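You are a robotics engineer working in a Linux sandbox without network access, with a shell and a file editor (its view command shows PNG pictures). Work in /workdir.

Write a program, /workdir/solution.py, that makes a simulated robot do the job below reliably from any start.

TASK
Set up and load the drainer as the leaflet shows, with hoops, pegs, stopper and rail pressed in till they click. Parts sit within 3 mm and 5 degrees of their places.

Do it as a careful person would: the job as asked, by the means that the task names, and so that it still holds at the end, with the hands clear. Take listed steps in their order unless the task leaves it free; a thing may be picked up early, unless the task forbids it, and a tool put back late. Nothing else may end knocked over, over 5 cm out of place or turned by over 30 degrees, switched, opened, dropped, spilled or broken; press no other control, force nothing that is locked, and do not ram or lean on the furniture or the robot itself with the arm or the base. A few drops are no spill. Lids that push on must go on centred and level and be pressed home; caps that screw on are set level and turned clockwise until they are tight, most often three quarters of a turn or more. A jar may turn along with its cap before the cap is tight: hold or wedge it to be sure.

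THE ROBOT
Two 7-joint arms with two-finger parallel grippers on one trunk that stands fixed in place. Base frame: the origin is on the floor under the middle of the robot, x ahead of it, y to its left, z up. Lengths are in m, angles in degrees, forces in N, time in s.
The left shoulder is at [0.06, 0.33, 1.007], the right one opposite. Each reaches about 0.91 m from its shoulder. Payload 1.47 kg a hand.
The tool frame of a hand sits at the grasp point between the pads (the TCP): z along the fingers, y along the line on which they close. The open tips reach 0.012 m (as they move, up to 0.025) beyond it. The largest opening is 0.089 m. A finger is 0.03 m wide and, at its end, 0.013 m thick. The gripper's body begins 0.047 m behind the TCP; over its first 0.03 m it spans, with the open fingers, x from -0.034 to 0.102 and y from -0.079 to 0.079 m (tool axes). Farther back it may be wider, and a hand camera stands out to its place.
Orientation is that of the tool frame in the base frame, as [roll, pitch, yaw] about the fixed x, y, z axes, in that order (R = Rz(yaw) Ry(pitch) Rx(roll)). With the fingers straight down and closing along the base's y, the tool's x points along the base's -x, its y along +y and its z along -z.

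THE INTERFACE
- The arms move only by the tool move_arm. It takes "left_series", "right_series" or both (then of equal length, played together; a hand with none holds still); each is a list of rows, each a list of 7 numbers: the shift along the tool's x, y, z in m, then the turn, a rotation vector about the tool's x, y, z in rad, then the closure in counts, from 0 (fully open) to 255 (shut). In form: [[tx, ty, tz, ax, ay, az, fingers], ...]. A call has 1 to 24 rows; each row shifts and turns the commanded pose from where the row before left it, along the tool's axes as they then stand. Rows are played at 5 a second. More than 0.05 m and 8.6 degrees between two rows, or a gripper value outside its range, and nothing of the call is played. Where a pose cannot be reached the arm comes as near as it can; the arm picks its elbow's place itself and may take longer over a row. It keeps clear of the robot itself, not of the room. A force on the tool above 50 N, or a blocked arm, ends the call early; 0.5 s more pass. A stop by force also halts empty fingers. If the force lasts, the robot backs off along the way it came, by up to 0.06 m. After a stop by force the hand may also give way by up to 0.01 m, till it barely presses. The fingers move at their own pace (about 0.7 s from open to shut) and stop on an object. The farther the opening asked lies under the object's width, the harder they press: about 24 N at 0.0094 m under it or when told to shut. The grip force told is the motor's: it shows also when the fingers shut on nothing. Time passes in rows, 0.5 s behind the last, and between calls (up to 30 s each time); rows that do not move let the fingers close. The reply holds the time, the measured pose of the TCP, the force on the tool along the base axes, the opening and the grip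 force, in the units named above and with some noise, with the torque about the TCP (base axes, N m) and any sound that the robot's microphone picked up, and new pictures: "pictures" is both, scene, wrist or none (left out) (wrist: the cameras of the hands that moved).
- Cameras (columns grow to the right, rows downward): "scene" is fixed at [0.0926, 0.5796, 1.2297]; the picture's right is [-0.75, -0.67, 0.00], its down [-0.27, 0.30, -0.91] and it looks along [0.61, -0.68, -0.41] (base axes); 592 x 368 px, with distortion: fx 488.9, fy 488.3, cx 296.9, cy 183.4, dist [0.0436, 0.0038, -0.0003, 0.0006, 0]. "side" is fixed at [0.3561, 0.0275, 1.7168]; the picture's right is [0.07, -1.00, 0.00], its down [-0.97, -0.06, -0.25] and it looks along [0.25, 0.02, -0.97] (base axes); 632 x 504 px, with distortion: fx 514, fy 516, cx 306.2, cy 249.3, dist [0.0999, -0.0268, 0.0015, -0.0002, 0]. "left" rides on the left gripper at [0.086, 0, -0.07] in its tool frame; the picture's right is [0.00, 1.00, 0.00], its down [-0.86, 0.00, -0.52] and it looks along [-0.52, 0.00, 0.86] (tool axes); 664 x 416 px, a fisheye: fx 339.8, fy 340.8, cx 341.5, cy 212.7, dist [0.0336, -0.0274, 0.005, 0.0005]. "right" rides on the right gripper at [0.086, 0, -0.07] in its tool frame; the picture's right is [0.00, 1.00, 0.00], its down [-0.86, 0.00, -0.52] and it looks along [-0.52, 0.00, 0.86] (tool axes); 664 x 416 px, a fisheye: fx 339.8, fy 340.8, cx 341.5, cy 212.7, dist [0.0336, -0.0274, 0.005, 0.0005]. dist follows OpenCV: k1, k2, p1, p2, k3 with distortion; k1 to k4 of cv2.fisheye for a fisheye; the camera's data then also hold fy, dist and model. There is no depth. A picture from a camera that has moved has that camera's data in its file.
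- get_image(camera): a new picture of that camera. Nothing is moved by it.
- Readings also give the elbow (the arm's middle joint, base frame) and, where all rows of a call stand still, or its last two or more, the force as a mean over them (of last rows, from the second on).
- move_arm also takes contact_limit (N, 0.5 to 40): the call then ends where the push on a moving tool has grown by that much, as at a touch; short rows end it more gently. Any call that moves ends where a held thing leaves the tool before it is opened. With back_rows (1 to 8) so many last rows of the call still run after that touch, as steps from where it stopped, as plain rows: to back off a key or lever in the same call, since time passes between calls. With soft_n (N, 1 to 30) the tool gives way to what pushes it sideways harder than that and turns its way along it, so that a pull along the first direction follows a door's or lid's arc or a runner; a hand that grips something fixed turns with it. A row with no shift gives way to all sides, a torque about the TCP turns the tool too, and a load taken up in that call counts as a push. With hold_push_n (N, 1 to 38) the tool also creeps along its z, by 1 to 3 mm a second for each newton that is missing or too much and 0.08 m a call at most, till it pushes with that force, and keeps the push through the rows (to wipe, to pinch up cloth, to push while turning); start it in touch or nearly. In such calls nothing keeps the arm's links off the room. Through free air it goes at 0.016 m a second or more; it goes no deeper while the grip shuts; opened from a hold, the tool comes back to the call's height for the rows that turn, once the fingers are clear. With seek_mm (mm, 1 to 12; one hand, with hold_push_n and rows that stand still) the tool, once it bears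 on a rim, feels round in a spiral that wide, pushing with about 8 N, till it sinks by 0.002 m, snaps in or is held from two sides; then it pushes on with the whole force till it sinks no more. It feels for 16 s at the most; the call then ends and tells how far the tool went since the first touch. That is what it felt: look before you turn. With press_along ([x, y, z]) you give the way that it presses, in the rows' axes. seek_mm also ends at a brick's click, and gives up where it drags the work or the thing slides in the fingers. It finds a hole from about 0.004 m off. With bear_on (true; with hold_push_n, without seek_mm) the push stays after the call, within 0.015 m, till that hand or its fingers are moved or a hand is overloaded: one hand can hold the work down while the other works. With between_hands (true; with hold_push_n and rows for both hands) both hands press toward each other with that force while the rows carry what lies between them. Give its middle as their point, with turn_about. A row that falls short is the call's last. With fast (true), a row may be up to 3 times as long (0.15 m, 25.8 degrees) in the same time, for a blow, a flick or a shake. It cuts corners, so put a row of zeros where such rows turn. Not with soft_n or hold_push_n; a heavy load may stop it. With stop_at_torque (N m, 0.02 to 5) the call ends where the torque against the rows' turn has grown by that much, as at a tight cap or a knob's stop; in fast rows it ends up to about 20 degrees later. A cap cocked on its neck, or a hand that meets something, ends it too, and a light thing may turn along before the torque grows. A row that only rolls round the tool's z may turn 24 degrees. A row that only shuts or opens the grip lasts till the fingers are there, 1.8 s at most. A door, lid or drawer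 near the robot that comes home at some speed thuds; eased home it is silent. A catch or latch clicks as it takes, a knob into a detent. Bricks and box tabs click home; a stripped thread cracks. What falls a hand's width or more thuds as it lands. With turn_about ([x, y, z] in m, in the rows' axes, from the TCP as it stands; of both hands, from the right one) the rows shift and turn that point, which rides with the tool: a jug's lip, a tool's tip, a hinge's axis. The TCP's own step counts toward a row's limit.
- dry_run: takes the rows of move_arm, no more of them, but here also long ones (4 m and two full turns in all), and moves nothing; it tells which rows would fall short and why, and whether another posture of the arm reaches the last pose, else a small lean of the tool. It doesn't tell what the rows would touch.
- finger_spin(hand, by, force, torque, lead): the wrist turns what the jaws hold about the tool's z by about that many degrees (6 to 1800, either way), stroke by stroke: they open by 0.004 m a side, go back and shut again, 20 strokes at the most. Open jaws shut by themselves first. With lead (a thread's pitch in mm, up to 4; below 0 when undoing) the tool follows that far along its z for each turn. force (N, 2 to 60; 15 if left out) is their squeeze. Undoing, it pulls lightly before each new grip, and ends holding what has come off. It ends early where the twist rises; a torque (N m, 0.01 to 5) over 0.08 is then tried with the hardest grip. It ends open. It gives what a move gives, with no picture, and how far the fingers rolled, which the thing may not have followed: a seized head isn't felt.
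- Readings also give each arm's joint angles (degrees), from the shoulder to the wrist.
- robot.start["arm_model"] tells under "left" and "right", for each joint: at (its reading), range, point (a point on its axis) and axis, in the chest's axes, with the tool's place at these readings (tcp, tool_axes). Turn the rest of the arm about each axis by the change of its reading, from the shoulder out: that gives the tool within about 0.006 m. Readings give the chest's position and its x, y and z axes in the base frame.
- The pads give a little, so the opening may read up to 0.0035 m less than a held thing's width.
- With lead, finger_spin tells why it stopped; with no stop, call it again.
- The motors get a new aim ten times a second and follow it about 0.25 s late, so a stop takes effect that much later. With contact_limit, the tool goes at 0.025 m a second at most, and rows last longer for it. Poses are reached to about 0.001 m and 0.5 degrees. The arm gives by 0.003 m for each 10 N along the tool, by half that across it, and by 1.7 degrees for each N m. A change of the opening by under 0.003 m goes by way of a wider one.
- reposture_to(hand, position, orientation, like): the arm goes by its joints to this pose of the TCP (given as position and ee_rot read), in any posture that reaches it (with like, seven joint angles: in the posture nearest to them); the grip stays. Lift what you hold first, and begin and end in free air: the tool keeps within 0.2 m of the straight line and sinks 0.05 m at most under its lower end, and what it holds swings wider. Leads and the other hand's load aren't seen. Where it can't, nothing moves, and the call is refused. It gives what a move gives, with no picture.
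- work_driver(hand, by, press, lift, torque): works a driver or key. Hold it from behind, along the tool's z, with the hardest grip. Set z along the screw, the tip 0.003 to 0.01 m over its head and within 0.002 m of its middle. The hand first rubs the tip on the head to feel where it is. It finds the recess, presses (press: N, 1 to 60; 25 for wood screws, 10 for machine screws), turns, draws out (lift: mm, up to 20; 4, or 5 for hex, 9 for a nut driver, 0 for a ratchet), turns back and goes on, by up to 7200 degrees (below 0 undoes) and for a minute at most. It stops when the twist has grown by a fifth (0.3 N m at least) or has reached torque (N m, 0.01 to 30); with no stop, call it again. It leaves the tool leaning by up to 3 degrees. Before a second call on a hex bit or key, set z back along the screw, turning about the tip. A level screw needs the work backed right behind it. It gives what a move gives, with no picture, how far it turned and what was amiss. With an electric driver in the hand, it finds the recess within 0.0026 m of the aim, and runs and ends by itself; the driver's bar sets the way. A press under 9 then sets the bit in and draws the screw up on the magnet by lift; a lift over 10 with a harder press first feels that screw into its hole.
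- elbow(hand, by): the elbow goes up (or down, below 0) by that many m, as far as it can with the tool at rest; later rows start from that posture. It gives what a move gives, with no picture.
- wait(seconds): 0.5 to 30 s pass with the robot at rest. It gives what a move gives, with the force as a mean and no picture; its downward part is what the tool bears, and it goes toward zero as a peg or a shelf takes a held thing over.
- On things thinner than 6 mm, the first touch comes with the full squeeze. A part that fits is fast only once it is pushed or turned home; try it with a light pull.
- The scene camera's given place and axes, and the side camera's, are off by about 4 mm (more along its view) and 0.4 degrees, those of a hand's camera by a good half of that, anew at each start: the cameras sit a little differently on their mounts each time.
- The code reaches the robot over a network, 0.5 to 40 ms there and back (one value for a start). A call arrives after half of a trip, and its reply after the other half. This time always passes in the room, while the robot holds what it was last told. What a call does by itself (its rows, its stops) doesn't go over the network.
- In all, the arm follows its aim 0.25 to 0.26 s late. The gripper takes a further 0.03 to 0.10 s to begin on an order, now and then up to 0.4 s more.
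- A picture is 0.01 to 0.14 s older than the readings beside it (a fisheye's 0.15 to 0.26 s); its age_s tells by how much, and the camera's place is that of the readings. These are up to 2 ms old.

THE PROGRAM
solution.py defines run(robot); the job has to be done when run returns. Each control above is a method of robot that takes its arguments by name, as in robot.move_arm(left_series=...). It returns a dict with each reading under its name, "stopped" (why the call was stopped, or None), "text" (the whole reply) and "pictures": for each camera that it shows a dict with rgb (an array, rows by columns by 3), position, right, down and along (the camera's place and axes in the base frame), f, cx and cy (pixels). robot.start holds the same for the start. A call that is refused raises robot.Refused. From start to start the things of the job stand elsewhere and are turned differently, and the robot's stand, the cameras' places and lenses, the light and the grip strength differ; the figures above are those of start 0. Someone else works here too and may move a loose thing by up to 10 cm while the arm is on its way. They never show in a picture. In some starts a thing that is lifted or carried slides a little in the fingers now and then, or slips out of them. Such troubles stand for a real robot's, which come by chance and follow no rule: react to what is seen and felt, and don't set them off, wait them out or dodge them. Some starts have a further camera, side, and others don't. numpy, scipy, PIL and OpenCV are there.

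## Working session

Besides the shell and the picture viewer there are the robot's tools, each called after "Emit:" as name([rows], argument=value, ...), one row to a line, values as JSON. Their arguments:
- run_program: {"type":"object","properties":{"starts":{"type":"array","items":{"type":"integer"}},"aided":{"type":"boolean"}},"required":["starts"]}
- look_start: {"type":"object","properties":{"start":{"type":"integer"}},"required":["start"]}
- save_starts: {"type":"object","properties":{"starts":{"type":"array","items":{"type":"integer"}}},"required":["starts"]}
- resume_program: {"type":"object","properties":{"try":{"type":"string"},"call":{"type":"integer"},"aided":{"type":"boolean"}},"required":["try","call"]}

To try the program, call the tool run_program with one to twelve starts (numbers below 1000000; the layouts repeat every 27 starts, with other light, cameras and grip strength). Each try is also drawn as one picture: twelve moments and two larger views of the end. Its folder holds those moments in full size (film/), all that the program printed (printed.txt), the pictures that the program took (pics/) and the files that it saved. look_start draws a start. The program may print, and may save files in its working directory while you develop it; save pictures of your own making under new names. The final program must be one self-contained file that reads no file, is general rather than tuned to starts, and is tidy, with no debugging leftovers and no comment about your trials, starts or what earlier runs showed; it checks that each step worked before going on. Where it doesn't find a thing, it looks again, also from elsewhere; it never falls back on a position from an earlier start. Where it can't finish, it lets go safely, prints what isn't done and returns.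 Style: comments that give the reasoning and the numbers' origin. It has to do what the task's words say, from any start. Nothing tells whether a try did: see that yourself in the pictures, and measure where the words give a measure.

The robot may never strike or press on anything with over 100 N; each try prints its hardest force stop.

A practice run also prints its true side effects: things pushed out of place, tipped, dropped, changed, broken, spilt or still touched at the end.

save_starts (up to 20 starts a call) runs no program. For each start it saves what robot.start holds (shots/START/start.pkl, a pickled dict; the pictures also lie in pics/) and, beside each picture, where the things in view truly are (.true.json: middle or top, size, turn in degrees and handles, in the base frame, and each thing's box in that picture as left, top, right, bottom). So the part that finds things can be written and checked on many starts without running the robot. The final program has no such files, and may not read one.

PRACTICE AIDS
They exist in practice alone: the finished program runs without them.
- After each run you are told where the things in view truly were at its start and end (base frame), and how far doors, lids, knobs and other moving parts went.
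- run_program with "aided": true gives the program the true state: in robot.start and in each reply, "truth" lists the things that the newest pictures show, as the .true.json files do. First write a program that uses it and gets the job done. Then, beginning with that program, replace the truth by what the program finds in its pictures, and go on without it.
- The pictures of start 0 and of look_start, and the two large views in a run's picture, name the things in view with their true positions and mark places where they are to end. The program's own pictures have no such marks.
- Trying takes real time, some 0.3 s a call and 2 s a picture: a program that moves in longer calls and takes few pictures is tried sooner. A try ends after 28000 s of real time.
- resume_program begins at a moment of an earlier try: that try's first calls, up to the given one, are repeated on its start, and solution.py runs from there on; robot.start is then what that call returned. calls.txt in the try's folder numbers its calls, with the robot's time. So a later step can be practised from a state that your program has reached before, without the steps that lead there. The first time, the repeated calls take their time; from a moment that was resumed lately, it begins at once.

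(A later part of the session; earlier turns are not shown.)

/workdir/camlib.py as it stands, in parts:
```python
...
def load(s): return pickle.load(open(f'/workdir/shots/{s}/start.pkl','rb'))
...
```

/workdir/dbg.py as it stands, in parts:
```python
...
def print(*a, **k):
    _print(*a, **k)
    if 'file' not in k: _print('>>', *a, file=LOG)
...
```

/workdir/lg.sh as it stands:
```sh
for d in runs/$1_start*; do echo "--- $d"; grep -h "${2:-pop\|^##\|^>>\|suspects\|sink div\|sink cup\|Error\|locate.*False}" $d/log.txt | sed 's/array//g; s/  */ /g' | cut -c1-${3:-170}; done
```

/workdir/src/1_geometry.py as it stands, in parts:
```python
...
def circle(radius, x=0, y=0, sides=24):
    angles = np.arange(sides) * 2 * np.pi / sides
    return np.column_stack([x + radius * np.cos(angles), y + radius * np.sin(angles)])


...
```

Emit:
run_program(starts=[0], aided=true)

```text
start 0: the program ran to its end; ended at 246 s after 330 calls; force stops 0; side effects: none; picture: runs/045_start0/film.png
truly, at the start (base frame, m): drainer base middle [0.701, -0.005, 0.767], turned -90.0 degrees; hooked cutlery cup middle [0.711, -0.283, 0.796], turned 17.0 degrees; cup divider middle [0.593, -0.141, 0.756], turned 25.0 degrees; saucer middle [0.716, 0.191, 0.813], turned -90.0 degrees; saucer middle [0.716, 0.256, 0.813], turned -90.0 degrees; amber tea glass middle [0.571, 0.185, 0.788], turned -90.0 degrees; amber tea glass middle [0.571, 0.275, 0.788], turned -90.0 degrees; saucer hoop middle [0.561, 0.105, 0.791], turned -90.0 degrees; saucer hoop middle [0.561, 0.06, 0.791], turned -90.0 degrees; saucer hoop middle [0.561, 0.015, 0.791], turned -90.0 degrees; orange peg middle [0.561, -0.035, 0.781], turned -90.0 degrees; orange peg middle [0.561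, -0.08, 0.781], turned -90.0 degrees; black drain stopper middle [0.607, -0.322, 0.764], turned 60.0 degrees; steel rail middle [0.711, -0.19, 0.812], turned -90.0 degrees
truly, at the end (base frame, m): drainer base middle [0.701, -0.005, 0.767], turned -90.0 degrees; hooked cutlery cup middle [0.711, -0.283, 0.796], turned 17.0 degrees; cup divider middle [0.593, -0.141, 0.756], turned 25.0 degrees; saucer middle [0.716, 0.191, 0.813], turned -90.0 degrees; saucer middle [0.716, 0.256, 0.813], turned -90.0 degrees; amber tea glass middle [0.571, 0.185, 0.788], turned -90.0 degrees; amber tea glass middle [0.571, 0.275, 0.788], turned -90.0 degrees; saucer hoop middle [0.561, 0.105, 0.791], turned -90.0 degrees; saucer hoop middle [0.561, 0.06, 0.791], turned -90.0 degrees; saucer hoop middle [0.561, 0.015, 0.791], turned -90.0 degrees; orange peg middle [0.561, -0.035, 0.781], turned -90.0 degrees; orange peg middle [0.561, -0.08, 0.781], turned -90.0 degrees; black drain stopper middle [0.607, -0.322, 0.764], turned 60.0 degrees; steel rail middle [0.711, -0.19, 0.812], turned -90.0 degrees; drainer leaflet middle [0.899, -0.005, 0.873], turned -90.0 degrees; brown parts board middle [0.656, -0.005, 0.778], turned -90.0 degrees
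Not done: hoop, hoop, hoop, peg, peg, stopper, rail, cup, divider, saucer, saucer, glass, glass
```

```bash
cd /workdir; python3 - <<'E'
import pickle,numpy as np,cv2
D=pickle.load(open('/workdir/runs/045_start0/scan.pkl','rb'))
W,H=400,260; img=np.full((H*4,W*4,3),255,np.uint8)
for i,((k,n),A) in enumerate(D.items()):
    e=A[:,3:6]-A[:,:3]; print(k,n,'mean',e.mean(0).round(2),'sd',e.std(0).round(2),'ang sd',A[:,6:9].std(0).round(2))
    r,c=2*(i//4),i%4
    for j,col in enumerate([(0,0,255),(0,150,0),(255,0,0)]):
        pts=np.c_[c*W+10+np.linspace(0,W-20,len(e)),r*H+45+j*85-(e[:,j]-e[:,j].mean())*35].astype(np.int32); cv2.polylines(img,[pts],False,col,1)
        for p in pts: cv2.circle(img,tuple(map(int,p)),2,col,-1)
    a,b={'down':(0,1),'x':(0,1),'y':(1,0),'updown':(0,1)}[n]; P=A[:,3:6]-A[:,3:6].mean(0); s=25 if n in'xy' else 70
    for p in P: cv2.circle(img,(int(c*W+W/2+p[a]*s),int((r+1)*H+H/2-p[b]*s)),2,(0,0,0),-1)
    cv2.putText(img,f'{k} {n}',(c*W+5,(r+1)*H+15),0,0.5,(0,0,0))
cv2.imwrite('v/scan.png',img)
E
```

```text
1 down mean [0.16 0.18 0.01] sd [0.42 0.39 0.47] ang sd [0.01 0.04 0.02]
1 x mean [-0.18 -0.11 -0.2 ] sd [0.41 0.44 0.45] ang sd [0.   0.02 0.  ]
1 y mean [0.02 0.04 0.06] sd [0.28 0.45 0.47] ang sd [0.   0.03 0.02]
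1 updown mean [0.17 0.01 0.11] sd [0.49 0.42 0.4 ] ang sd [0.02 0.04 0.03]
3 down mean [-0.14 -0.06  0.09] sd [0.48 0.36 0.5 ] ang sd [0.01 0.   0.03]
3 x mean [-0.31  0.11 -0.04] sd [0.5  0.4  0.33] ang sd [0.   0.   0.02]
3 y mean [-0.18 -0.2  -0.14] sd [0.41 0.44 0.36] ang sd [0.   0.   0.02]
3 updown mean [0.16 0.12 0.02] sd [0.47 0.39 0.47] ang sd [0.02 0.03 0.04]
```

View /workdir/v/scan.png

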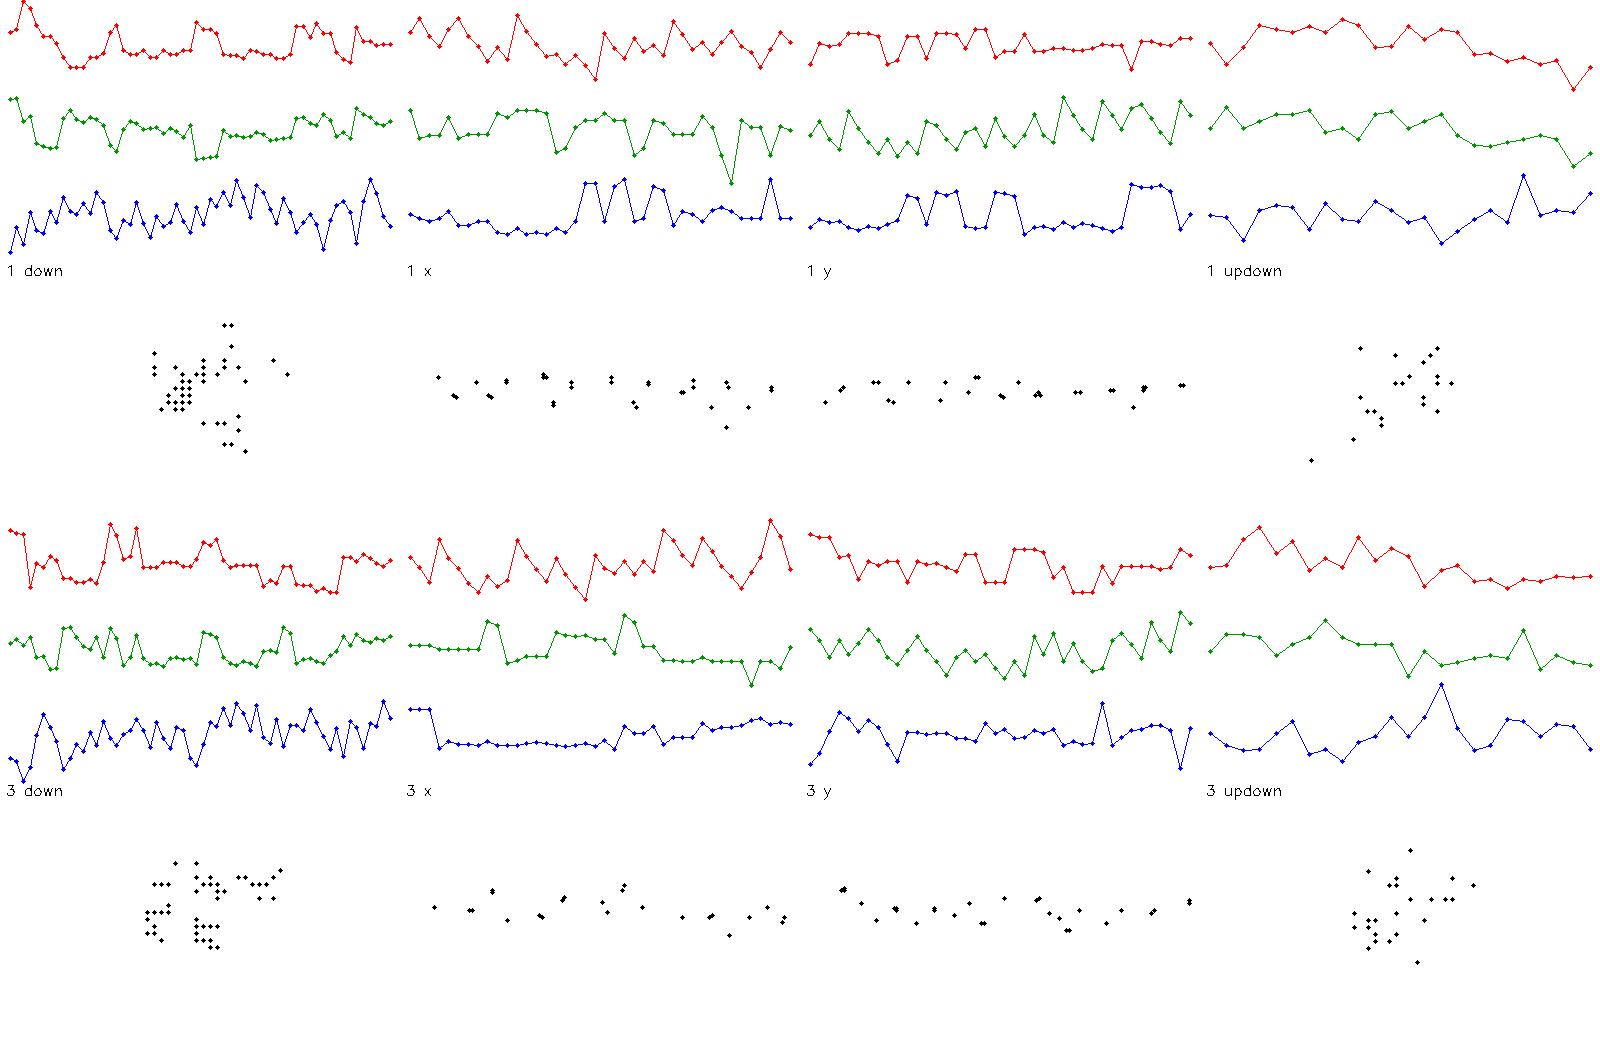

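```bash
cd /workdir; for d in runs/03[6-9]_start* runs/040_start* runs/041_start* runs/044_start*; do awk -v d=$d '/fetch cup/{g=$3" "$6} /aim cup/{a=$0; p=""; f=1; s=""} f&&/pop/{p=p" POP@"n} f&&/sink cup/{s=s" "$0; n="rel"} /aim cup/{n="sink"} f&&/== step|== review/{print d,g,a,s,p; f=0}' $d/log.txt; done | sed 's/  */ /g; s/runs.//; s/aim cup//; s/sink cup//g' | cut -c1-140
```

```text
036_start12 right w57+12  True [ 0. 0.4 15.8]  [ 0.2 -0.5 1.6] 
036_start19 right w74+12  True [ 0.3 0.5 15.4]  [0.3 0.4 1.1] 
036_start19 right w57+12  True [ 0.1 0.4 16.2]  [0.5 0.5 1.3] 
036_start22 right w57+12  True [-0.1 0.4 16.6]  [0.7 0.5 0. ] 
036_start9 right w57+12  True [ 0. 0.8 15.8]  [0.4 1.1 1. ] 
036_start9 right w57+12  True [-0.1 -0.5 16.4]  [-0.1 -0.2 0.7] POP@rel
036_start9 right w57+12  True [ 0.4 -0.3 15.8]  [ 0.4 -0.1 1.3] 
037_start22 right w57+12  True [ 0.1 -0. 15.4]  [1. 0.3 0.4] 
037_start9 right w57+12  True [ 0.6 0.2 15.8]  [0.4 0. 0.8] 
038_start18 right w57+12  True [-0.1 0.2 16.2]  [ 1.2 -0. 0.3] 
038_start9 right w57+12  True [-0.2 0.2 16.4] 
038_start9 right w57+12  True [ 0.1 0.4 15.8]  [ 0.3 -0. 0.5] 
039_start54 right w57+12  True [ 0.4 0.1 16.3]  [ 0.8 -0.3 0.5] 
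039_start56 right w57+12  True [-0.1 0.7 16.1]  [0.1 0.5 0.7] POP@rel
039_start64 right w57+12  True [ 0.5 0.1 15.9]  [0.5 0.6 0.3] 
040_start0 right w57+12  True [-0.6 0.5 15.9]  [-0.6 0.7 0.7] 
040_start1 right w74+12  True [ 0.4 0.1 15.5]  [-0.1 0.9 0.5] 
040_start3 right w57+12  True [-0.6 -0.4 15.6]  [ 0.8 -0.2 1.2] 
040_start7 right w57+12  True [ 0.5 -1.8 15.5]  [-0. -0.4 0.6] 
041_start58 right w57+12  True [-0. -0.8 15.7]  [-1. -1.3 1.3] 
041_start58 right w57+12  True [ 0.2 -0.3 16.1]  [-1. 0.3 0.1] POP@sink
041_start60 right w57+12  True [ 0. -0.7 15.9]  [ 0.8 -0.1 1.2] 
041_start67 right w74+12  True [-0.1 -0. 15.7]  [-0.5 0.4 1.2] 
041_start69 right w57+12  True [ 0.3 0.1 16.7]  [ 0. -0.3 0.3] POP@rel
044_start0 right w57+12  True [-0.5 -0.1 16. ]  [ 0.6 -0.3 1.3] 
044_start2 right w57+12  True [-0.5 0. 16.5]  [-0.6 0.4 0.1] 
044_start3 right w3+12  True [ 0.9 0.6 15.7] 
044_start3 left w74+12  True [-0.5 -0.8 15.7]  [-1.2 0.4 1.8]  [-1. 0.6 0.5] POP@sink
044_start7 right w57+12  True [-0.6 0.2 15.9]  [-0.8 1. 1.1] 
```

```bash
cd /workdir; wc -l src/*; cat src/6_job*
```

```text
   254 src/1_geometry.py
   230 src/2_models.py
   294 src/3_vision.py
   229 src/4_arm.py
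   351 src/5_moves.py
   744 src/6_job.py
  2102 total


# ---------------------------------------------------------------- finding things

# Where the left camera stands, the point on the table that it looks at, and
# the heading of its picture's top; mirrored for the right. The headings differ
# so that an error in a camera's mount cannot pass for a shift of the base.
SURVEY = [((0.53, 0.10, 1.05), (0.66, 0.04), -140), ((0.75, 0.04, 1.05), (0.68, 0.02), -60),
          ((0.79, 0.27, 1.04), (0.72, 0.23), 0), ((0.60, 0.38, 1.06), (0.65, 0.28), 60)]
# Tall things first: once known, they explain what they hide and what looks like the others.
PARTS = [(SAUCERS, 2), (GLASSES, 2), (RAILS, 1), (HOOPS, 3), (CUPS, 1), (PEGS, 2), (DIVIDERS, 1), (STOPPERS, 1)]
GOOD_MATCH = 0.5            # a part in its true pose gets 0.6 to 0.9; its look-alikes seldom get 0.5
SURE_MATCH = 0.8
RESTING = doubt((3, 3, 1), (1, 1, 3)), 8    # how far off a guess is for a thing that stands square
LEVEL = 0.01                # the doubt in the tilt of what lies flat on the table
SAUCER_TURNED = at(z=14 * MM) @ about(EX, 180)
CUP_TURNED = at(x=-11 * MM) @ about(EZ, 180)    # its body is then in the same place


class Finder(Mover):
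    """Finds the things, and keeps track of them."""

    def __init__(self, robot):
        super().__init__(robot)
        self.holders = {}       # thing -> what it has been put into
        self.hints = collections.defaultdict(list)      # kind -> poses that every search tries as well

    def all_of(self, kind):
        return [thing for thing in self.things if thing.kind is kind]

    def survey(self):
        """Find the base, calibrate both cameras on it, then find the board and the parts."""
        start = [View(self.robot.start["pictures"][arm.side]["rgb"], arm, self.hands()) for arm in self.arms]
        views = []
        for shift in (0, -0.08):
            for arm, side in zip(self.arms, (1, -1)):
                for eye, target, heading in SURVEY:
                    camera = aimed(np.add(eye, (shift, 0, -shift)) * (1, side, 1),
                                   (target[0], target[1] * side, 0.75), heading * side)
                    tool = camera @ inverse(arm.mount)
                    postures, strains = arm.postures(tool)
                    if self.get_to(arm, tool, postures[np.argmin(strains + effort(postures, arm.joints))]):
                        views += self.look(arm)
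            if self.calibrate(start, views):
                break
        else:
            raise Trouble("the base and the parts board are nowhere to be seen")
        self.hints[SAUCERS] = [rack @ turn for rack in self.racks() for turn in (UPRIGHT, SAUCER_TURNED)]
        corners = apply(self.board.pose, BOARD.corners)
        search = Search(views, corners.min(0) - 0.06, corners.max(0) + 0.06, 2 * MM)
        for kind, count in PARTS:
            self.admit(self.candidates(kind, search, kind.stances[:1], (0, -BOARD_THICKNESS), count + 6, RESTING),
                       views, count)
        for kind, count in PARTS:
            for _ in range(count - len(self.all_of(kind))):
                # Not as it is usually laid out: have a closer look where its colour and edges are likeliest.
                guesses = search.guesses(kind, kind.stances, self.board.pose[2:3, 3])
                likeliest = next(filter(self.is_free, (Thing(kind, guess) for guess in guesses)), self.board)
                self.seek(kind, likeliest.middle)

    def calibrate(self, start, views):
        """The base is large and rich in edges, so it shows how the cameras really sit."""
        search, mounts = Search(views, (0.4, -0.6), (0.95, 0.6), 5 * MM), [arm.mount for arm in self.arms]
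        for guess in search.guesses(TRAY, TRAY.stances, np.arange(0.70, 0.81, 0.01))[:5]:
            base = Thing(TRAY, guess)
            fit({base: doubt(6, (LEVEL, LEVEL, 2))}, views, [], 14)
            for window in (12, 5):
                found = fit({base: doubt(3, (LEVEL, LEVEL, 1))}, start + views, [], window, self.arms)
            if match(found) > 0.6:
                self.board = self.find_board(search, base)
                self.things, self.room = [base, self.board], [Thing(SURROUNDINGS, self.board.pose)]
                return True
            for arm, mount in zip(self.arms, mounts):
                arm.mount = mount
        return False

    def find_board(self, search, base):
        """Its holders stand in a row, so a fit may settle beside the truth: it is tried shifted along the row too."""
        def best(guesses, spread):
            boards = [Thing(PARTS_BOARD, guess) for guess in guesses]
            return max(boards, key=lambda board: match(fit({board: spread}, search.views, [base], 14)))

        guesses = search.guesses(PARTS_BOARD, [UPRIGHT], [base.pose[2, 3]])
        board = best(guesses[:3], doubt((5, 5, 0.05), (LEVEL, LEVEL, 1.5)))
        for shifts in (range(-30, 31, 10), [0]):
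            board = best([board.pose @ at(x=shift * MM) for shift in shifts],
                         doubt((5, 1, 0.05), (LEVEL, LEVEL, 0.2), board.pose[:3, :3]))
        return board

    def racks(self):
        """The poses of a saucer that stands in one of the board's racks."""
        return self.board.pose @ pose(place=lattice(SAUCER_RACKS, (60,), (0,)) * MM) @ SAUCERS.stances[0]

    def is_free(self, thing):
        """Whether a pose is possible: not inside the board, nor in or on the very spot of a known thing."""
        core, slab = thing.kind.core, np.array([*BOARD_HALF, 100]) * MM
        if thing.kind is SAUCERS:   # turned round about its rim it looks much the same, but its foot is in the rack's wall
            core = np.vstack([core, lattice((0,), (0,), range(14)) * MM])
        corners = apply(inverse(self.board.pose) @ thing.pose, thing.shape.corners)
        return not (inside(corners, 5 * MM - slab, slab * (1, 1, 0) - 5 * MM).any()
                    or any(t.shape.nearest(apply(inverse(t.pose) @ thing.pose, core), MM) < -1.4 * MM
                           or t.kind is thing.kind and np.linalg.norm(t.middle - thing.middle) < 10 * MM
                           for t in self.things))

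    def merit(self, thing, views, *stages):
        """Fit a guess, in stages of (doubt, window); tells how well edges and colour bear it out, or 0."""
        for spread, window in stages:
            found = fit({thing: spread}, views, self.things, window)
        colour = tint(thing, views, self.things)
        pale = colour < (0.12 if thing.kind is SAUCERS else 0.24)       # a saucer's only colour is a thin blue rim
        faint = match(found) * length(found) < GOOD_MATCH * (length(found) + 2)     # two readings fit anywhere
        return 0 if pale or faint or not self.is_free(thing) else match(found) * np.sqrt(colour)

    def candidates(self, kind, search, stances, heights, count, *stages):
        """The likeliest things of a kind in a search, fitted: (merit, thing). Heights are mm above the board."""
        guesses = self.hints[kind] + search.guesses(kind, stances, self.board.pose[2, 3] + np.array(heights) * MM)
        things = itertools.islice(filter(self.is_free, (Thing(kind, guess) for guess in guesses)), count + len(self.hints[kind]))
        found = [(self.merit(thing, search.views, *stages), thing) for thing in things]
        turned = [Thing(kind, thing.pose @ CUP_TURNED) for merit, thing in found if merit and kind is CUPS]
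        return found + [(self.merit(thing, search.views, *stages), thing) for thing in turned]

    def admit(self, candidates, views, count):
        """Add up to count of the candidates to what is known, the best first; gives them."""
        added = []
        for merit, thing in sorted(candidates, key=lambda candidate: -candidate[0]):
            if merit and len(added) < count and self.merit(thing, views, (doubt(0.7, 0.7), 4)):
                added.append(thing)
                self.things.append(thing)
        return added

    def identify(self, kind, views, spot):
        """Look for a thing in the views of a spot, however it may lie or lean; gives it, or None."""
        fine, coarse = (Search(views, spot - 0.15, spot + 0.15, cell) for cell in (2 * MM, 4 * MM))
        found = self.candidates(kind, fine, kind.stances, (-BOARD_THICKNESS, 0, FLOOR), 8, RESTING, (doubt(2, 3), 6))
        if max((merit for merit, _ in found), default=0) < 0.62:
            found += self.candidates(kind, coarse, kind.askew(), (-10, 2, 14, 30), 30, (doubt(6, 8), 18), (doubt(2, 3), 8))
        return (self.admit(found, views, 1) or [None])[0]

    def look_round(self, spot, count=3):
        """Pictures of a spot on the table from different sides, by the hands that are free."""
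        points = spot + lattice((-0.07, 0, 0.07), (-0.07, 0, 0.07), (0,))
        points[:, 2] = self.board.pose[2, 3] + 0.03
        views, free = [], [arm for arm in self.arms if not arm.load]
        for _ in range(count):
            for arm in free:        # open fingers hide less
                if gaps(hand_shape(89), arm.pose[None], self.obstacles(), 0.02)[0] >= 0.02:
                    arm.jaws(1)
            arm = self.face(free, points, None, unlike(views, spot))
            views += self.look(arm) if arm else []
        return views

    def seek(self, kind, *likely):
        """Look for a thing: at the likely spots, then all along the board. Gives it, or None."""
        spots = apply(self.board.pose, lattice((0.27, 0, -0.27), (0.06, -0.08), (0,)))
        for spot in [*likely, *sorted(spots, key=lambda spot: sum(np.linalg.norm(spot - near) for near in likely))]:
            thing = self.identify(kind, self.look_round(spot), spot)
            if thing:
                return thing
        return None

    def put(self, thing, place):
        """Give a thing a new pose; what it holds goes along."""
        for part in [part for part, holder in self.holders.items() if holder is thing]:
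            self.put(part, place @ inverse(thing.pose) @ part.pose)
        thing.pose = place

    def confirm(self, thing, views, guesses):
        """Refit a thing from each guess (pose, doubt, window); tells whether the views bear one out.

        The likeliest guess comes first. A bolder one can always be bent to fit
        a little better, so it has to win by a clear margin: two readings at least.
        """
        first, best, needed = thing.pose, None, 0
        for thing.pose, spread, window in guesses:
            expected = length(traces([thing], views, self.things))
            found = fit({thing: spread}, views, self.things, window)
            score = match(found) + 0.2 * tint(thing, views, self.things)
            if length(found) > 0.6 * expected and score > needed:
                needed = score + max(0.04, 2 / length(found))
                best = thing.pose if match(found) > GOOD_MATCH else best
                if match(found) > SURE_MATCH:
                    break
        thing.pose = first
        if best is not None:
            self.put(thing, best)
        return best is not None

    def still_there(self, thing, views):
        """Whether a thing rests about where it is thought to."""
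        if thing.kind is TRAY:
            spreads = doubt((1.5, 1.5, 0.1), (LEVEL, LEVEL, 1)), doubt((6, 6, 0.1), (LEVEL, LEVEL, 4))
        else:
            spreads = doubt((1, 1, 0.4), (0.5, 0.5, 1.5)), doubt((5, 5, 1.5), (3, 3, 6))
        known = thing.pose
        guesses = [(known, spreads[0], 8), (known, spreads[1], 24)]
        if thing in self.shaken:        # unclicked, it can lean by 7 degrees in its socket
            plumb = pose(spin(swing(known[:3, 2], EZ)) @ known[:3, :3], known[:3, 3])
            guesses += [(plumb @ about(EY, lean), doubt(1, 2), 12) for lean in (-7, 0, 7)]
        return self.confirm(thing, views, guesses)

    def find_again(self, thing, *likely):
        """Look for a thing that is not where it should be."""
        parts = [part for part in self.holders if part is not thing and self.root(part) is thing]
        self.things = [t for t in self.things if t is not thing and t not in parts]
        self.holders.pop(thing, None)
        self.hints[thing.kind].append(thing.pose)
        found = self.seek(thing.kind, thing.middle, *likely)
        self.hints[thing.kind].pop()
        if found:
            self.put(thing, found.pose)
            self.things[self.things.index(found)] = thing
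            self.things += parts

    def root(self, thing):
        return self.root(self.holders[thing]) if thing in self.holders else thing

    def audit(self, views, but):
        """Make sure that no loose thing in full view has been moved by someone else."""
        for thing in list(self.things):
            if thing in (but, self.board) or thing in self.holders:
                continue
            found = traces([thing], views, self.things)
            if length(found) > 10 and match(found) < 0.25 and not self.still_there(thing, views):
                self.find_again(thing)
                raise Trouble(f"the {thing.kind.name} was not where it had been")


# ---------------------------------------------------------------- the job

SEATED = 4 * MM     # nearer its seat than this, a part is in; on a rim it is 8 mm or more above


class Step:
    """One part to be put in its place.

    place is its pose in the frame of its holder, whose axes serve for the rest.
    entry lists the offsets (mm) by which it gets there: at the first it is
    measured, well clear of everything, and from the last it goes straight down.
    tight is the axis along which it has the least room. Once it is in, it
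    settles by sag and can lie off by play (mm along, degrees about the axes).
    It enters turned by slant and is let go `drop` mm above its seat.
    """

    def __init__(self, kind, holder, place, entry, play=(0.4, 0.4), tight=EX, sag=np.eye(4), slant=np.eye(4), drop=0):
        self.kind, self.holder, self.place, self.clicks = kind, holder, place, kind in CLICKING
        self.entry, self.play, self.tight, self.sag = np.array(entry) * MM, play, tight, sag
        self.slant, self.drop, self.part, self.failures = slant, drop * MM, None, 0


def descent(top, bottom, x=0.0):
    """Offsets on the way straight down, enough of them for the arm to learn its lag by."""
    return [(x, 0, z) for z in np.linspace(top, bottom, 6)]


def on_floor(spot):
    return at(*np.array([*spot, FLOOR]) * MM)


def socket(kind, spot, depth):
    return Step(kind, TRAY, on_floor(spot), descent(depth + 16, depth + 3))


def tipped(forward, degrees):
    """A standing saucer with its lower edge so many mm, and its top so many degrees, toward its hollow side."""
    return at(57 * MM, 0, (14 + forward) * MM) @ about(EY, degrees) @ at(-57 * MM, 0, -14 * MM)


def leaflet():
    """The leaflet's steps 2 to 9; step 1 is the base as it stands."""
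    return ([socket(HOOPS, slot, 12) for slot in HOOP_SLOTS]
< truncated lines 279-467 >
....holder is TRAY:
            return self.find_base(views)
        below = next(other for other in self.steps if other.kind is step.holder)
        self.check_holders(below, views)
        self.check(below, views)

    def height_left(self, arm, step):
        return arm.load.pose[2, 3] - self.goal_of(step)[0][2, 3]

    def aim(self, arm, step, aside):
        """Bring the held thing to the end of its entry, aside of it the way it fits tightest; tells whether it is there."""
        goal, axes = self.goal_of(step)
        final = shifted(arm.load.twin_of(goal @ step.slant) @ inverse(arm.hold), aside * axes @ step.tight)
        stations = shifted(final, step.entry[1:] @ axes.T)
        nose = apply(arm.hold, np.array([0, 0, 72 * MM * (step.kind is CUPS)]))    # its foot, or the lip of the cup's hook
        return not arm.home_in(stations, nose)

    def land(self, arm, step):
        """Let the held thing down till it bears; tells whether it got in."""
        # Short rows where it enters and where it lands, for the arm stops 0.25 s late.
        top = step.entry[-1, 2] / MM
        heights = top - np.r_[np.arange(1, 13, 0.9), np.arange(15, 120, 3.5)]
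        heights = np.r_[heights[heights > 5], np.arange(3.6, -6.1, -1.2)]
        arm.play(shifted(arm.aim, (heights[:, None] - top) * MM * EZ), contact_limit=2.5 if step.clicks else 2)
        if step.clicks and self.height_left(arm, step) > SEATED:
            # It stands on the socket's rim. A harder push than this would turn it between the pads.
            arm.command(np.zeros((5, 6)), hold_push_n=4, seek_mm=3, press_along=(-arm.pose[2, :3]).tolist())
        return self.height_left(arm, step) < SEATED and (not step.clicks or self.press(arm))

    def sink(self, arm, step, height, force):
        """Let the held thing down to a height above its seat; gives the height that it has then."""
        way = (height - self.height_left(arm, step)) * self.goal_of(step)[1][:, 2]
        arm.play(line(arm.aim, shifted(arm.aim, way), 0.03), contact_limit=force)
        return self.height_left(arm, step)

    def hang(self, arm, step):
        """Let the cup down to a millimetre above the bar: to bear on it would pry at the rail."""
        height = self.sink(arm, step, 0.9 * MM, 3)
        if 1.6 * MM < height < SEATED:
            height = self.sink(arm, step, 1.0 * MM, 3)
        return height < SEATED

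    def slide_in(self, arm, step):
        """Set the divider 10 mm into its groove, which takes it from there: a hand that guided it on would pry too."""
        return self.sink(arm, step, step.drop, 2) < 72 * MM

    def tilt_in(self, arm, step):
        """Let the saucer down between the hoops, and right it just above the ledges."""
        upright = arm.load.twin_of(self.goal_of(step)[0] @ tipped(0.5, 2)) @ inverse(arm.hold)
        if self.sink(arm, step, 12 * MM, 3) < 16 * MM and not arm.feel(shifted(upright, 3 * MM * EZ)):
            arm.play(line(arm.aim, shifted(upright, -6 * MM * EZ), 1.2 * MM), contact_limit=2)
        return self.height_left(arm, step) < SEATED

    def press(self, arm):
        """Press the held part home; tells whether it clicked. It takes 8 to 10 N, and slips at 20."""
        for force in (13, 18):
            if arm.load not in self.fast:
                arm.play(line(arm.aim, shifted(arm.aim, -0.028 * EZ), 2.5 * MM), contact_limit=force)
        return arm.load in self.fast

    def click_again(self, arm, step, tool):
        """Grip a part that stands unclicked in its socket, press it and let go, till it stays clicked.

        A part that is held under strain pops loose as the fingers open.
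        """
        for _ in range(8):
            if step.part in self.fast:
                break
            arm.feel(tool)
            arm.steady(tool, np.eye(3) / (0.5 * MM, 0.5 * MM, 2 * MM))
            arm.jaws(0)
            arm.take(step.part, inverse(arm.pose) @ step.part.twin_of(self.goal_of(step)[0]))
            self.press(arm)
            arm.let_go(arm.width + SPARE_TO_LEAVE)

    def reseat(self, step):
        """Click the rail home again, whatever hangs on it, by the top of a post.

        The fingers keep 3 mm from the cup, and open wide enough for a post that leans by 16 mm.
        """
        def grips():
            return np.array([self.goal_of(step)[0] @ twin @ at(0, 55 * MM, 108 * MM + tip_reach(5 * MM)) @ about(EZ, turn) @ DOWN
                             for twin in RAILS.twins for turn in (90, -90)])

        choices = [(strain, arm, k, posture) for arm in self.arms for k, grip in enumerate(grips())
                   for posture, strain in zip(*arm.postures(hover_over(grip)))]
        _, arm, k, posture = min(choices, key=lambda choice: choice[0])
        self.travel(arm, hover_over(grips()[k]), posture)
        arm.jaws(0.05)
        self.find_base(self.look(arm))
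        self.click_again(arm, step, grips()[k])
        self.leave(arm)
        if step.part in self.shaken:
            step.part = None
            raise Trouble("the rail will not click where it stands")
        self.put(step.part, self.goal_of(step)[0])
        self.review()

    def set_down(self, arm, step):
        """Set the held thing down in the place over which it is, and check it."""
        lower = {CUPS: self.hang, DIVIDERS: self.slide_in, SAUCERS: self.tilt_in}.get(step.kind, self.land)
        for aside in (0,) if step.clicks else (0, 0.7, -0.7, 0, 1.3, -1.3):    # a socket is felt for anyway
            views = self.show(arm, step.kind is DIVIDERS)
            if not self.find_in_hand(arm, views):
                raise Trouble(f"the {step.kind.name} cannot be made out in the hand")
            self.check_holders(step, views)
            above, unclicked = arm.pose, self.shaken - {arm.load}
            if self.aim(arm, step, aside * MM) and self.shaken - {arm.load} == unclicked and lower(arm, step):
                break
            arm.move(line(arm.aim, shifted(arm.aim, (above - arm.aim)[2, 3] * EZ), 0.03))
            arm.move(line(arm.aim, above, 0.01))
            if self.shaken - {arm.load} != unclicked:
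                raise Trouble(f"the {step.kind.name} has unclicked a part")
        else:
            raise Trouble(f"the {step.kind.name} will not go into its place")
        step.part, self.holders[arm.load] = arm.load, self.holder_of(step)
        seated = shifted(arm.pose, (arm.load.twin_of(self.goal_of(step)[0]) - arm.load.pose)[:3, 3] * (1, 1, 0))
        arm.let_go(arm.width + SPARE_TO_LEAVE)
        if step.clicks:
            self.click_again(arm, step, seated)
        self.leave(arm)
        views = self.look(*self.arms)
        if self.shaken - unclicked:
            raise Trouble("a part has come unclicked")
        self.check_holders(step, views)
        self.check(step, views)

    def free_places(self, thing, count):
        """Poses in which a thing can rest on the board with the most room round it. A saucer needs its rack."""
        if thing.kind is SAUCERS:
            return np.array([rack @ twin for rack in self.racks() for twin in SAUCERS.twins if not any(
                t is not thing and np.linalg.norm(t.middle - apply(rack, SAUCER.middle)) < 0.03 for t in self.things)])
        spots = self.board.pose @ pose(place=lattice(np.arange(-0.26, 0.27, 0.02), np.arange(-0.08, 0.03, 0.02), (0,)))
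        points = np.vstack([apply(t.pose, t.shape.points) for t in self.things if t is not thing])
        points = points[points[:, 2] > self.board.pose[2, 3] + 3 * MM]
        room = np.array([np.linalg.norm(points[:, :2] - spot[:2, 3], axis=1).min() for spot in spots])
        places = []
        for _ in range(count):
            spot = spots[np.argmax(room)]
            room[apart(spots, spot)[0] < 0.08] = 0
            stances = thing.kind.stances[:1 if thing.kind in (CUPS, GLASSES) else 2]
            places += [spot @ about(EZ, heading) @ stance for stance in stances for heading in range(0, 360, 30)]
        places, others = np.array(places), [t for t in self.obstacles(thing)]
        return places[gaps(thing.shape, shifted(places, 5 * MM * EZ), others, 4 * MM) >= 4 * MM]

    def pick_up(self, step):
        """Take the part for a step in a grip that will do for its place; gives the arm, if it holds it."""
        loose = [t for t in self.all_of(step.kind) if all(t is not s.part for s in self.steps)] or [self.seek(step.kind)]
        if not loose[0]:
            raise Trouble(f"no {step.kind.name} is to be seen")
        loose = [t for t in loose if t.misfit(self.goal_of(step)[0])[0] < 0.02] or loose    # one that is there goes first
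        plans = {thing: self.plan(thing, *self.ends_of(step)) for thing in loose}
        plans = {thing: grip for thing, grip in plans.items() if grip}
        if plans:
            thing = min(plans, key=lambda t: plans[t].cost)
            self.fetch(thing, plans[thing])
            return plans[thing].arm
        if not self.turn_round(loose[0], step):
            self.make_room(loose[0])
        return None

    def in_the_way(self, step):
        """What later steps have put on or against the place of this one, in their order."""
        later = dict.fromkeys(s.kind for s in self.steps[self.steps.index(step):] if not (s.clicks or s.kind is step.kind))
        pile = [Thing(step.kind, self.goal_of(step)[0])]
        for thing in [t for kind in later for t in self.all_of(kind) if t in self.holders]:
            if gaps(thing.shape, thing.pose[None], pile, 0.012)[0] < 0.012:
                pile.append(thing)
        return pile[1:]

    def take_away(self, thing):
        """Take a loaded part off the drainer again. An unclicked part leans under it, so both are found anew."""
        views = self.look_round(thing.middle, 2)
        for part in [*self.shaken, *(t for t in self.all_of(CUPS) if t in self.holders), thing]:
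            self.still_there(part, views)
        if not self.move_aside(thing, self.free_places(thing, 3)):
            self.make_room(thing)

    def do(self, step):
        """One try at a step."""
        arm, pile = next((arm for arm in self.arms if arm.load), None), self.in_the_way(step)
        if arm and (pile or step.part or arm.load.kind is not step.kind):
            self.lay_down(arm, self.free_places(arm.load, 3))
        elif step.part:
            self.reseat(step)
        elif pile:
            self.take_away(pile[-1])
        elif arm := arm or self.pick_up(step):
            self.carry(arm, *self.ends_of(step))
            self.set_down(arm, step)

    def turn_round(self, thing, step):
        """No single grip serves both ends: lay the thing down so that one does."""
        places, lies, extra = self.free_places(thing, 2), thing.pose, []
        for thing.pose in places:
            onward = self.plan(thing, *self.ends_of(step))
            extra.append(onward.cost if onward else np.inf)
        thing.pose, extra = lies, np.array(extra)
        good = extra < extra.min(initial=np.inf) + 2
        return self.move_aside(thing, places[good], extra[good])

    def move_aside(self, thing, places, extra=0.0):
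        """Carry a thing to one of the places; tells whether a grip for that was within reach."""
        grip = len(places) and self.plan(thing, places, self.lift_for(thing), extra)
        if grip:
            self.fetch(thing, grip)
            self.lay_down(grip.arm, places)
        return bool(grip)

    def make_room(self, thing):
        """No grip reaches a thing. Move its nearest loose neighbour away; failing that, make sure of how it lies."""
        if thing.kind.round:        # its grips are tried at other angles next time
            thing.pose = thing.pose @ about(EZ, 11)
        near = {t: gaps(t.shape, t.pose[None], [thing], 0.1)[0] for t in self.things
                if t.kind in (CUPS, DIVIDERS, STOPPERS, GLASSES) and t is not thing and t not in self.holders}
        near = sorted((t for t in near if near[t] < 0.1), key=near.get)
        if not any(self.move_aside(t, self.free_places(t, 3)) for t in near) and thing not in self.holders:
            self.find_again(thing)
        raise Trouble(f"no grip on the {thing.kind.name} was within reach")

    def lift_for(self, thing):
        """How far above the board a carry ends; a saucer must clear its 65 mm rack."""
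        return (0.085 if thing.kind is SAUCERS else 0.025) * EZ

    def lay_down(self, arm, places):
        """Put the held thing on the board, in the easiest of the places."""
        thing, lift = arm.load, self.lift_for(arm.load)
        place = self.carry(arm, places, lift)
        self.find_in_hand(arm, self.show(arm))
        final = thing.twin_of(place) @ inverse(arm.hold)
        arm.steady(shifted(final, lift - 0.012 * EZ), np.eye(3) / (0.6 * MM, 0.6 * MM, 2 * MM))
        arm.feel(shifted(final, 6 * MM * EZ)) or arm.play(line(arm.aim, shifted(final, -0.01 * EZ), 1.5 * MM), contact_limit=2.5)
        arm.let_go(arm.width + SPARE_TO_LEAVE)
        self.leave(arm)

    def recover(self, patience):
        """Find what a hand has lost, and lay down what it has held through more troubles than patience."""
        for arm in self.arms:
            thing = arm.load
            if thing and arm.has_lost_it():
                arm.load = None
                arm.play(line(arm.aim, shifted(arm.aim, 0.05 * EZ)))
                self.find_again(thing, arm.taken_from)
            elif thing and arm.troubles > patience:
                self.lay_down(arm, self.free_places(thing, 3))

    def next_step(self):
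        """The first step whose part is not, or no longer, in its place. Only the rail is clicked again where it stands."""
        for step in self.steps:
            if step.part not in self.holders or step.part in self.shaken and step.kind is not RAILS:
                step.part = None
        return next((step for step in self.steps if not step.part or step.part in self.shaken), None)

    def work(self):
        self.survey()
        for _ in range(6 * len(self.steps)):
            step = self.next_step()
            if step and step.failures > 7:
                return
            try:
                self.recover(1)
                if not step:
                    return self.review()
                self.do(step)
            except Trouble as trouble:
                print(f"{step.kind.name if step else 'review'}: {trouble}")
                if step:
                    step.failures += 1
                for arm in self.arms:
                    arm.troubles += 1

    def finish(self):
        self.recover(-1)
        for arm in self.arms:
            self.park(arm)


def run(robot):
    job = Job(robot)
    for stage in (job.work, job.finish):
        try:
            stage()
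        except Trouble as trouble:
            print(trouble)
    undone = [step.kind.name for step in job.steps if not step.part]
    print("Not done: " + ", ".join(undone) if undone else "The drainer is set up and loaded.")
```

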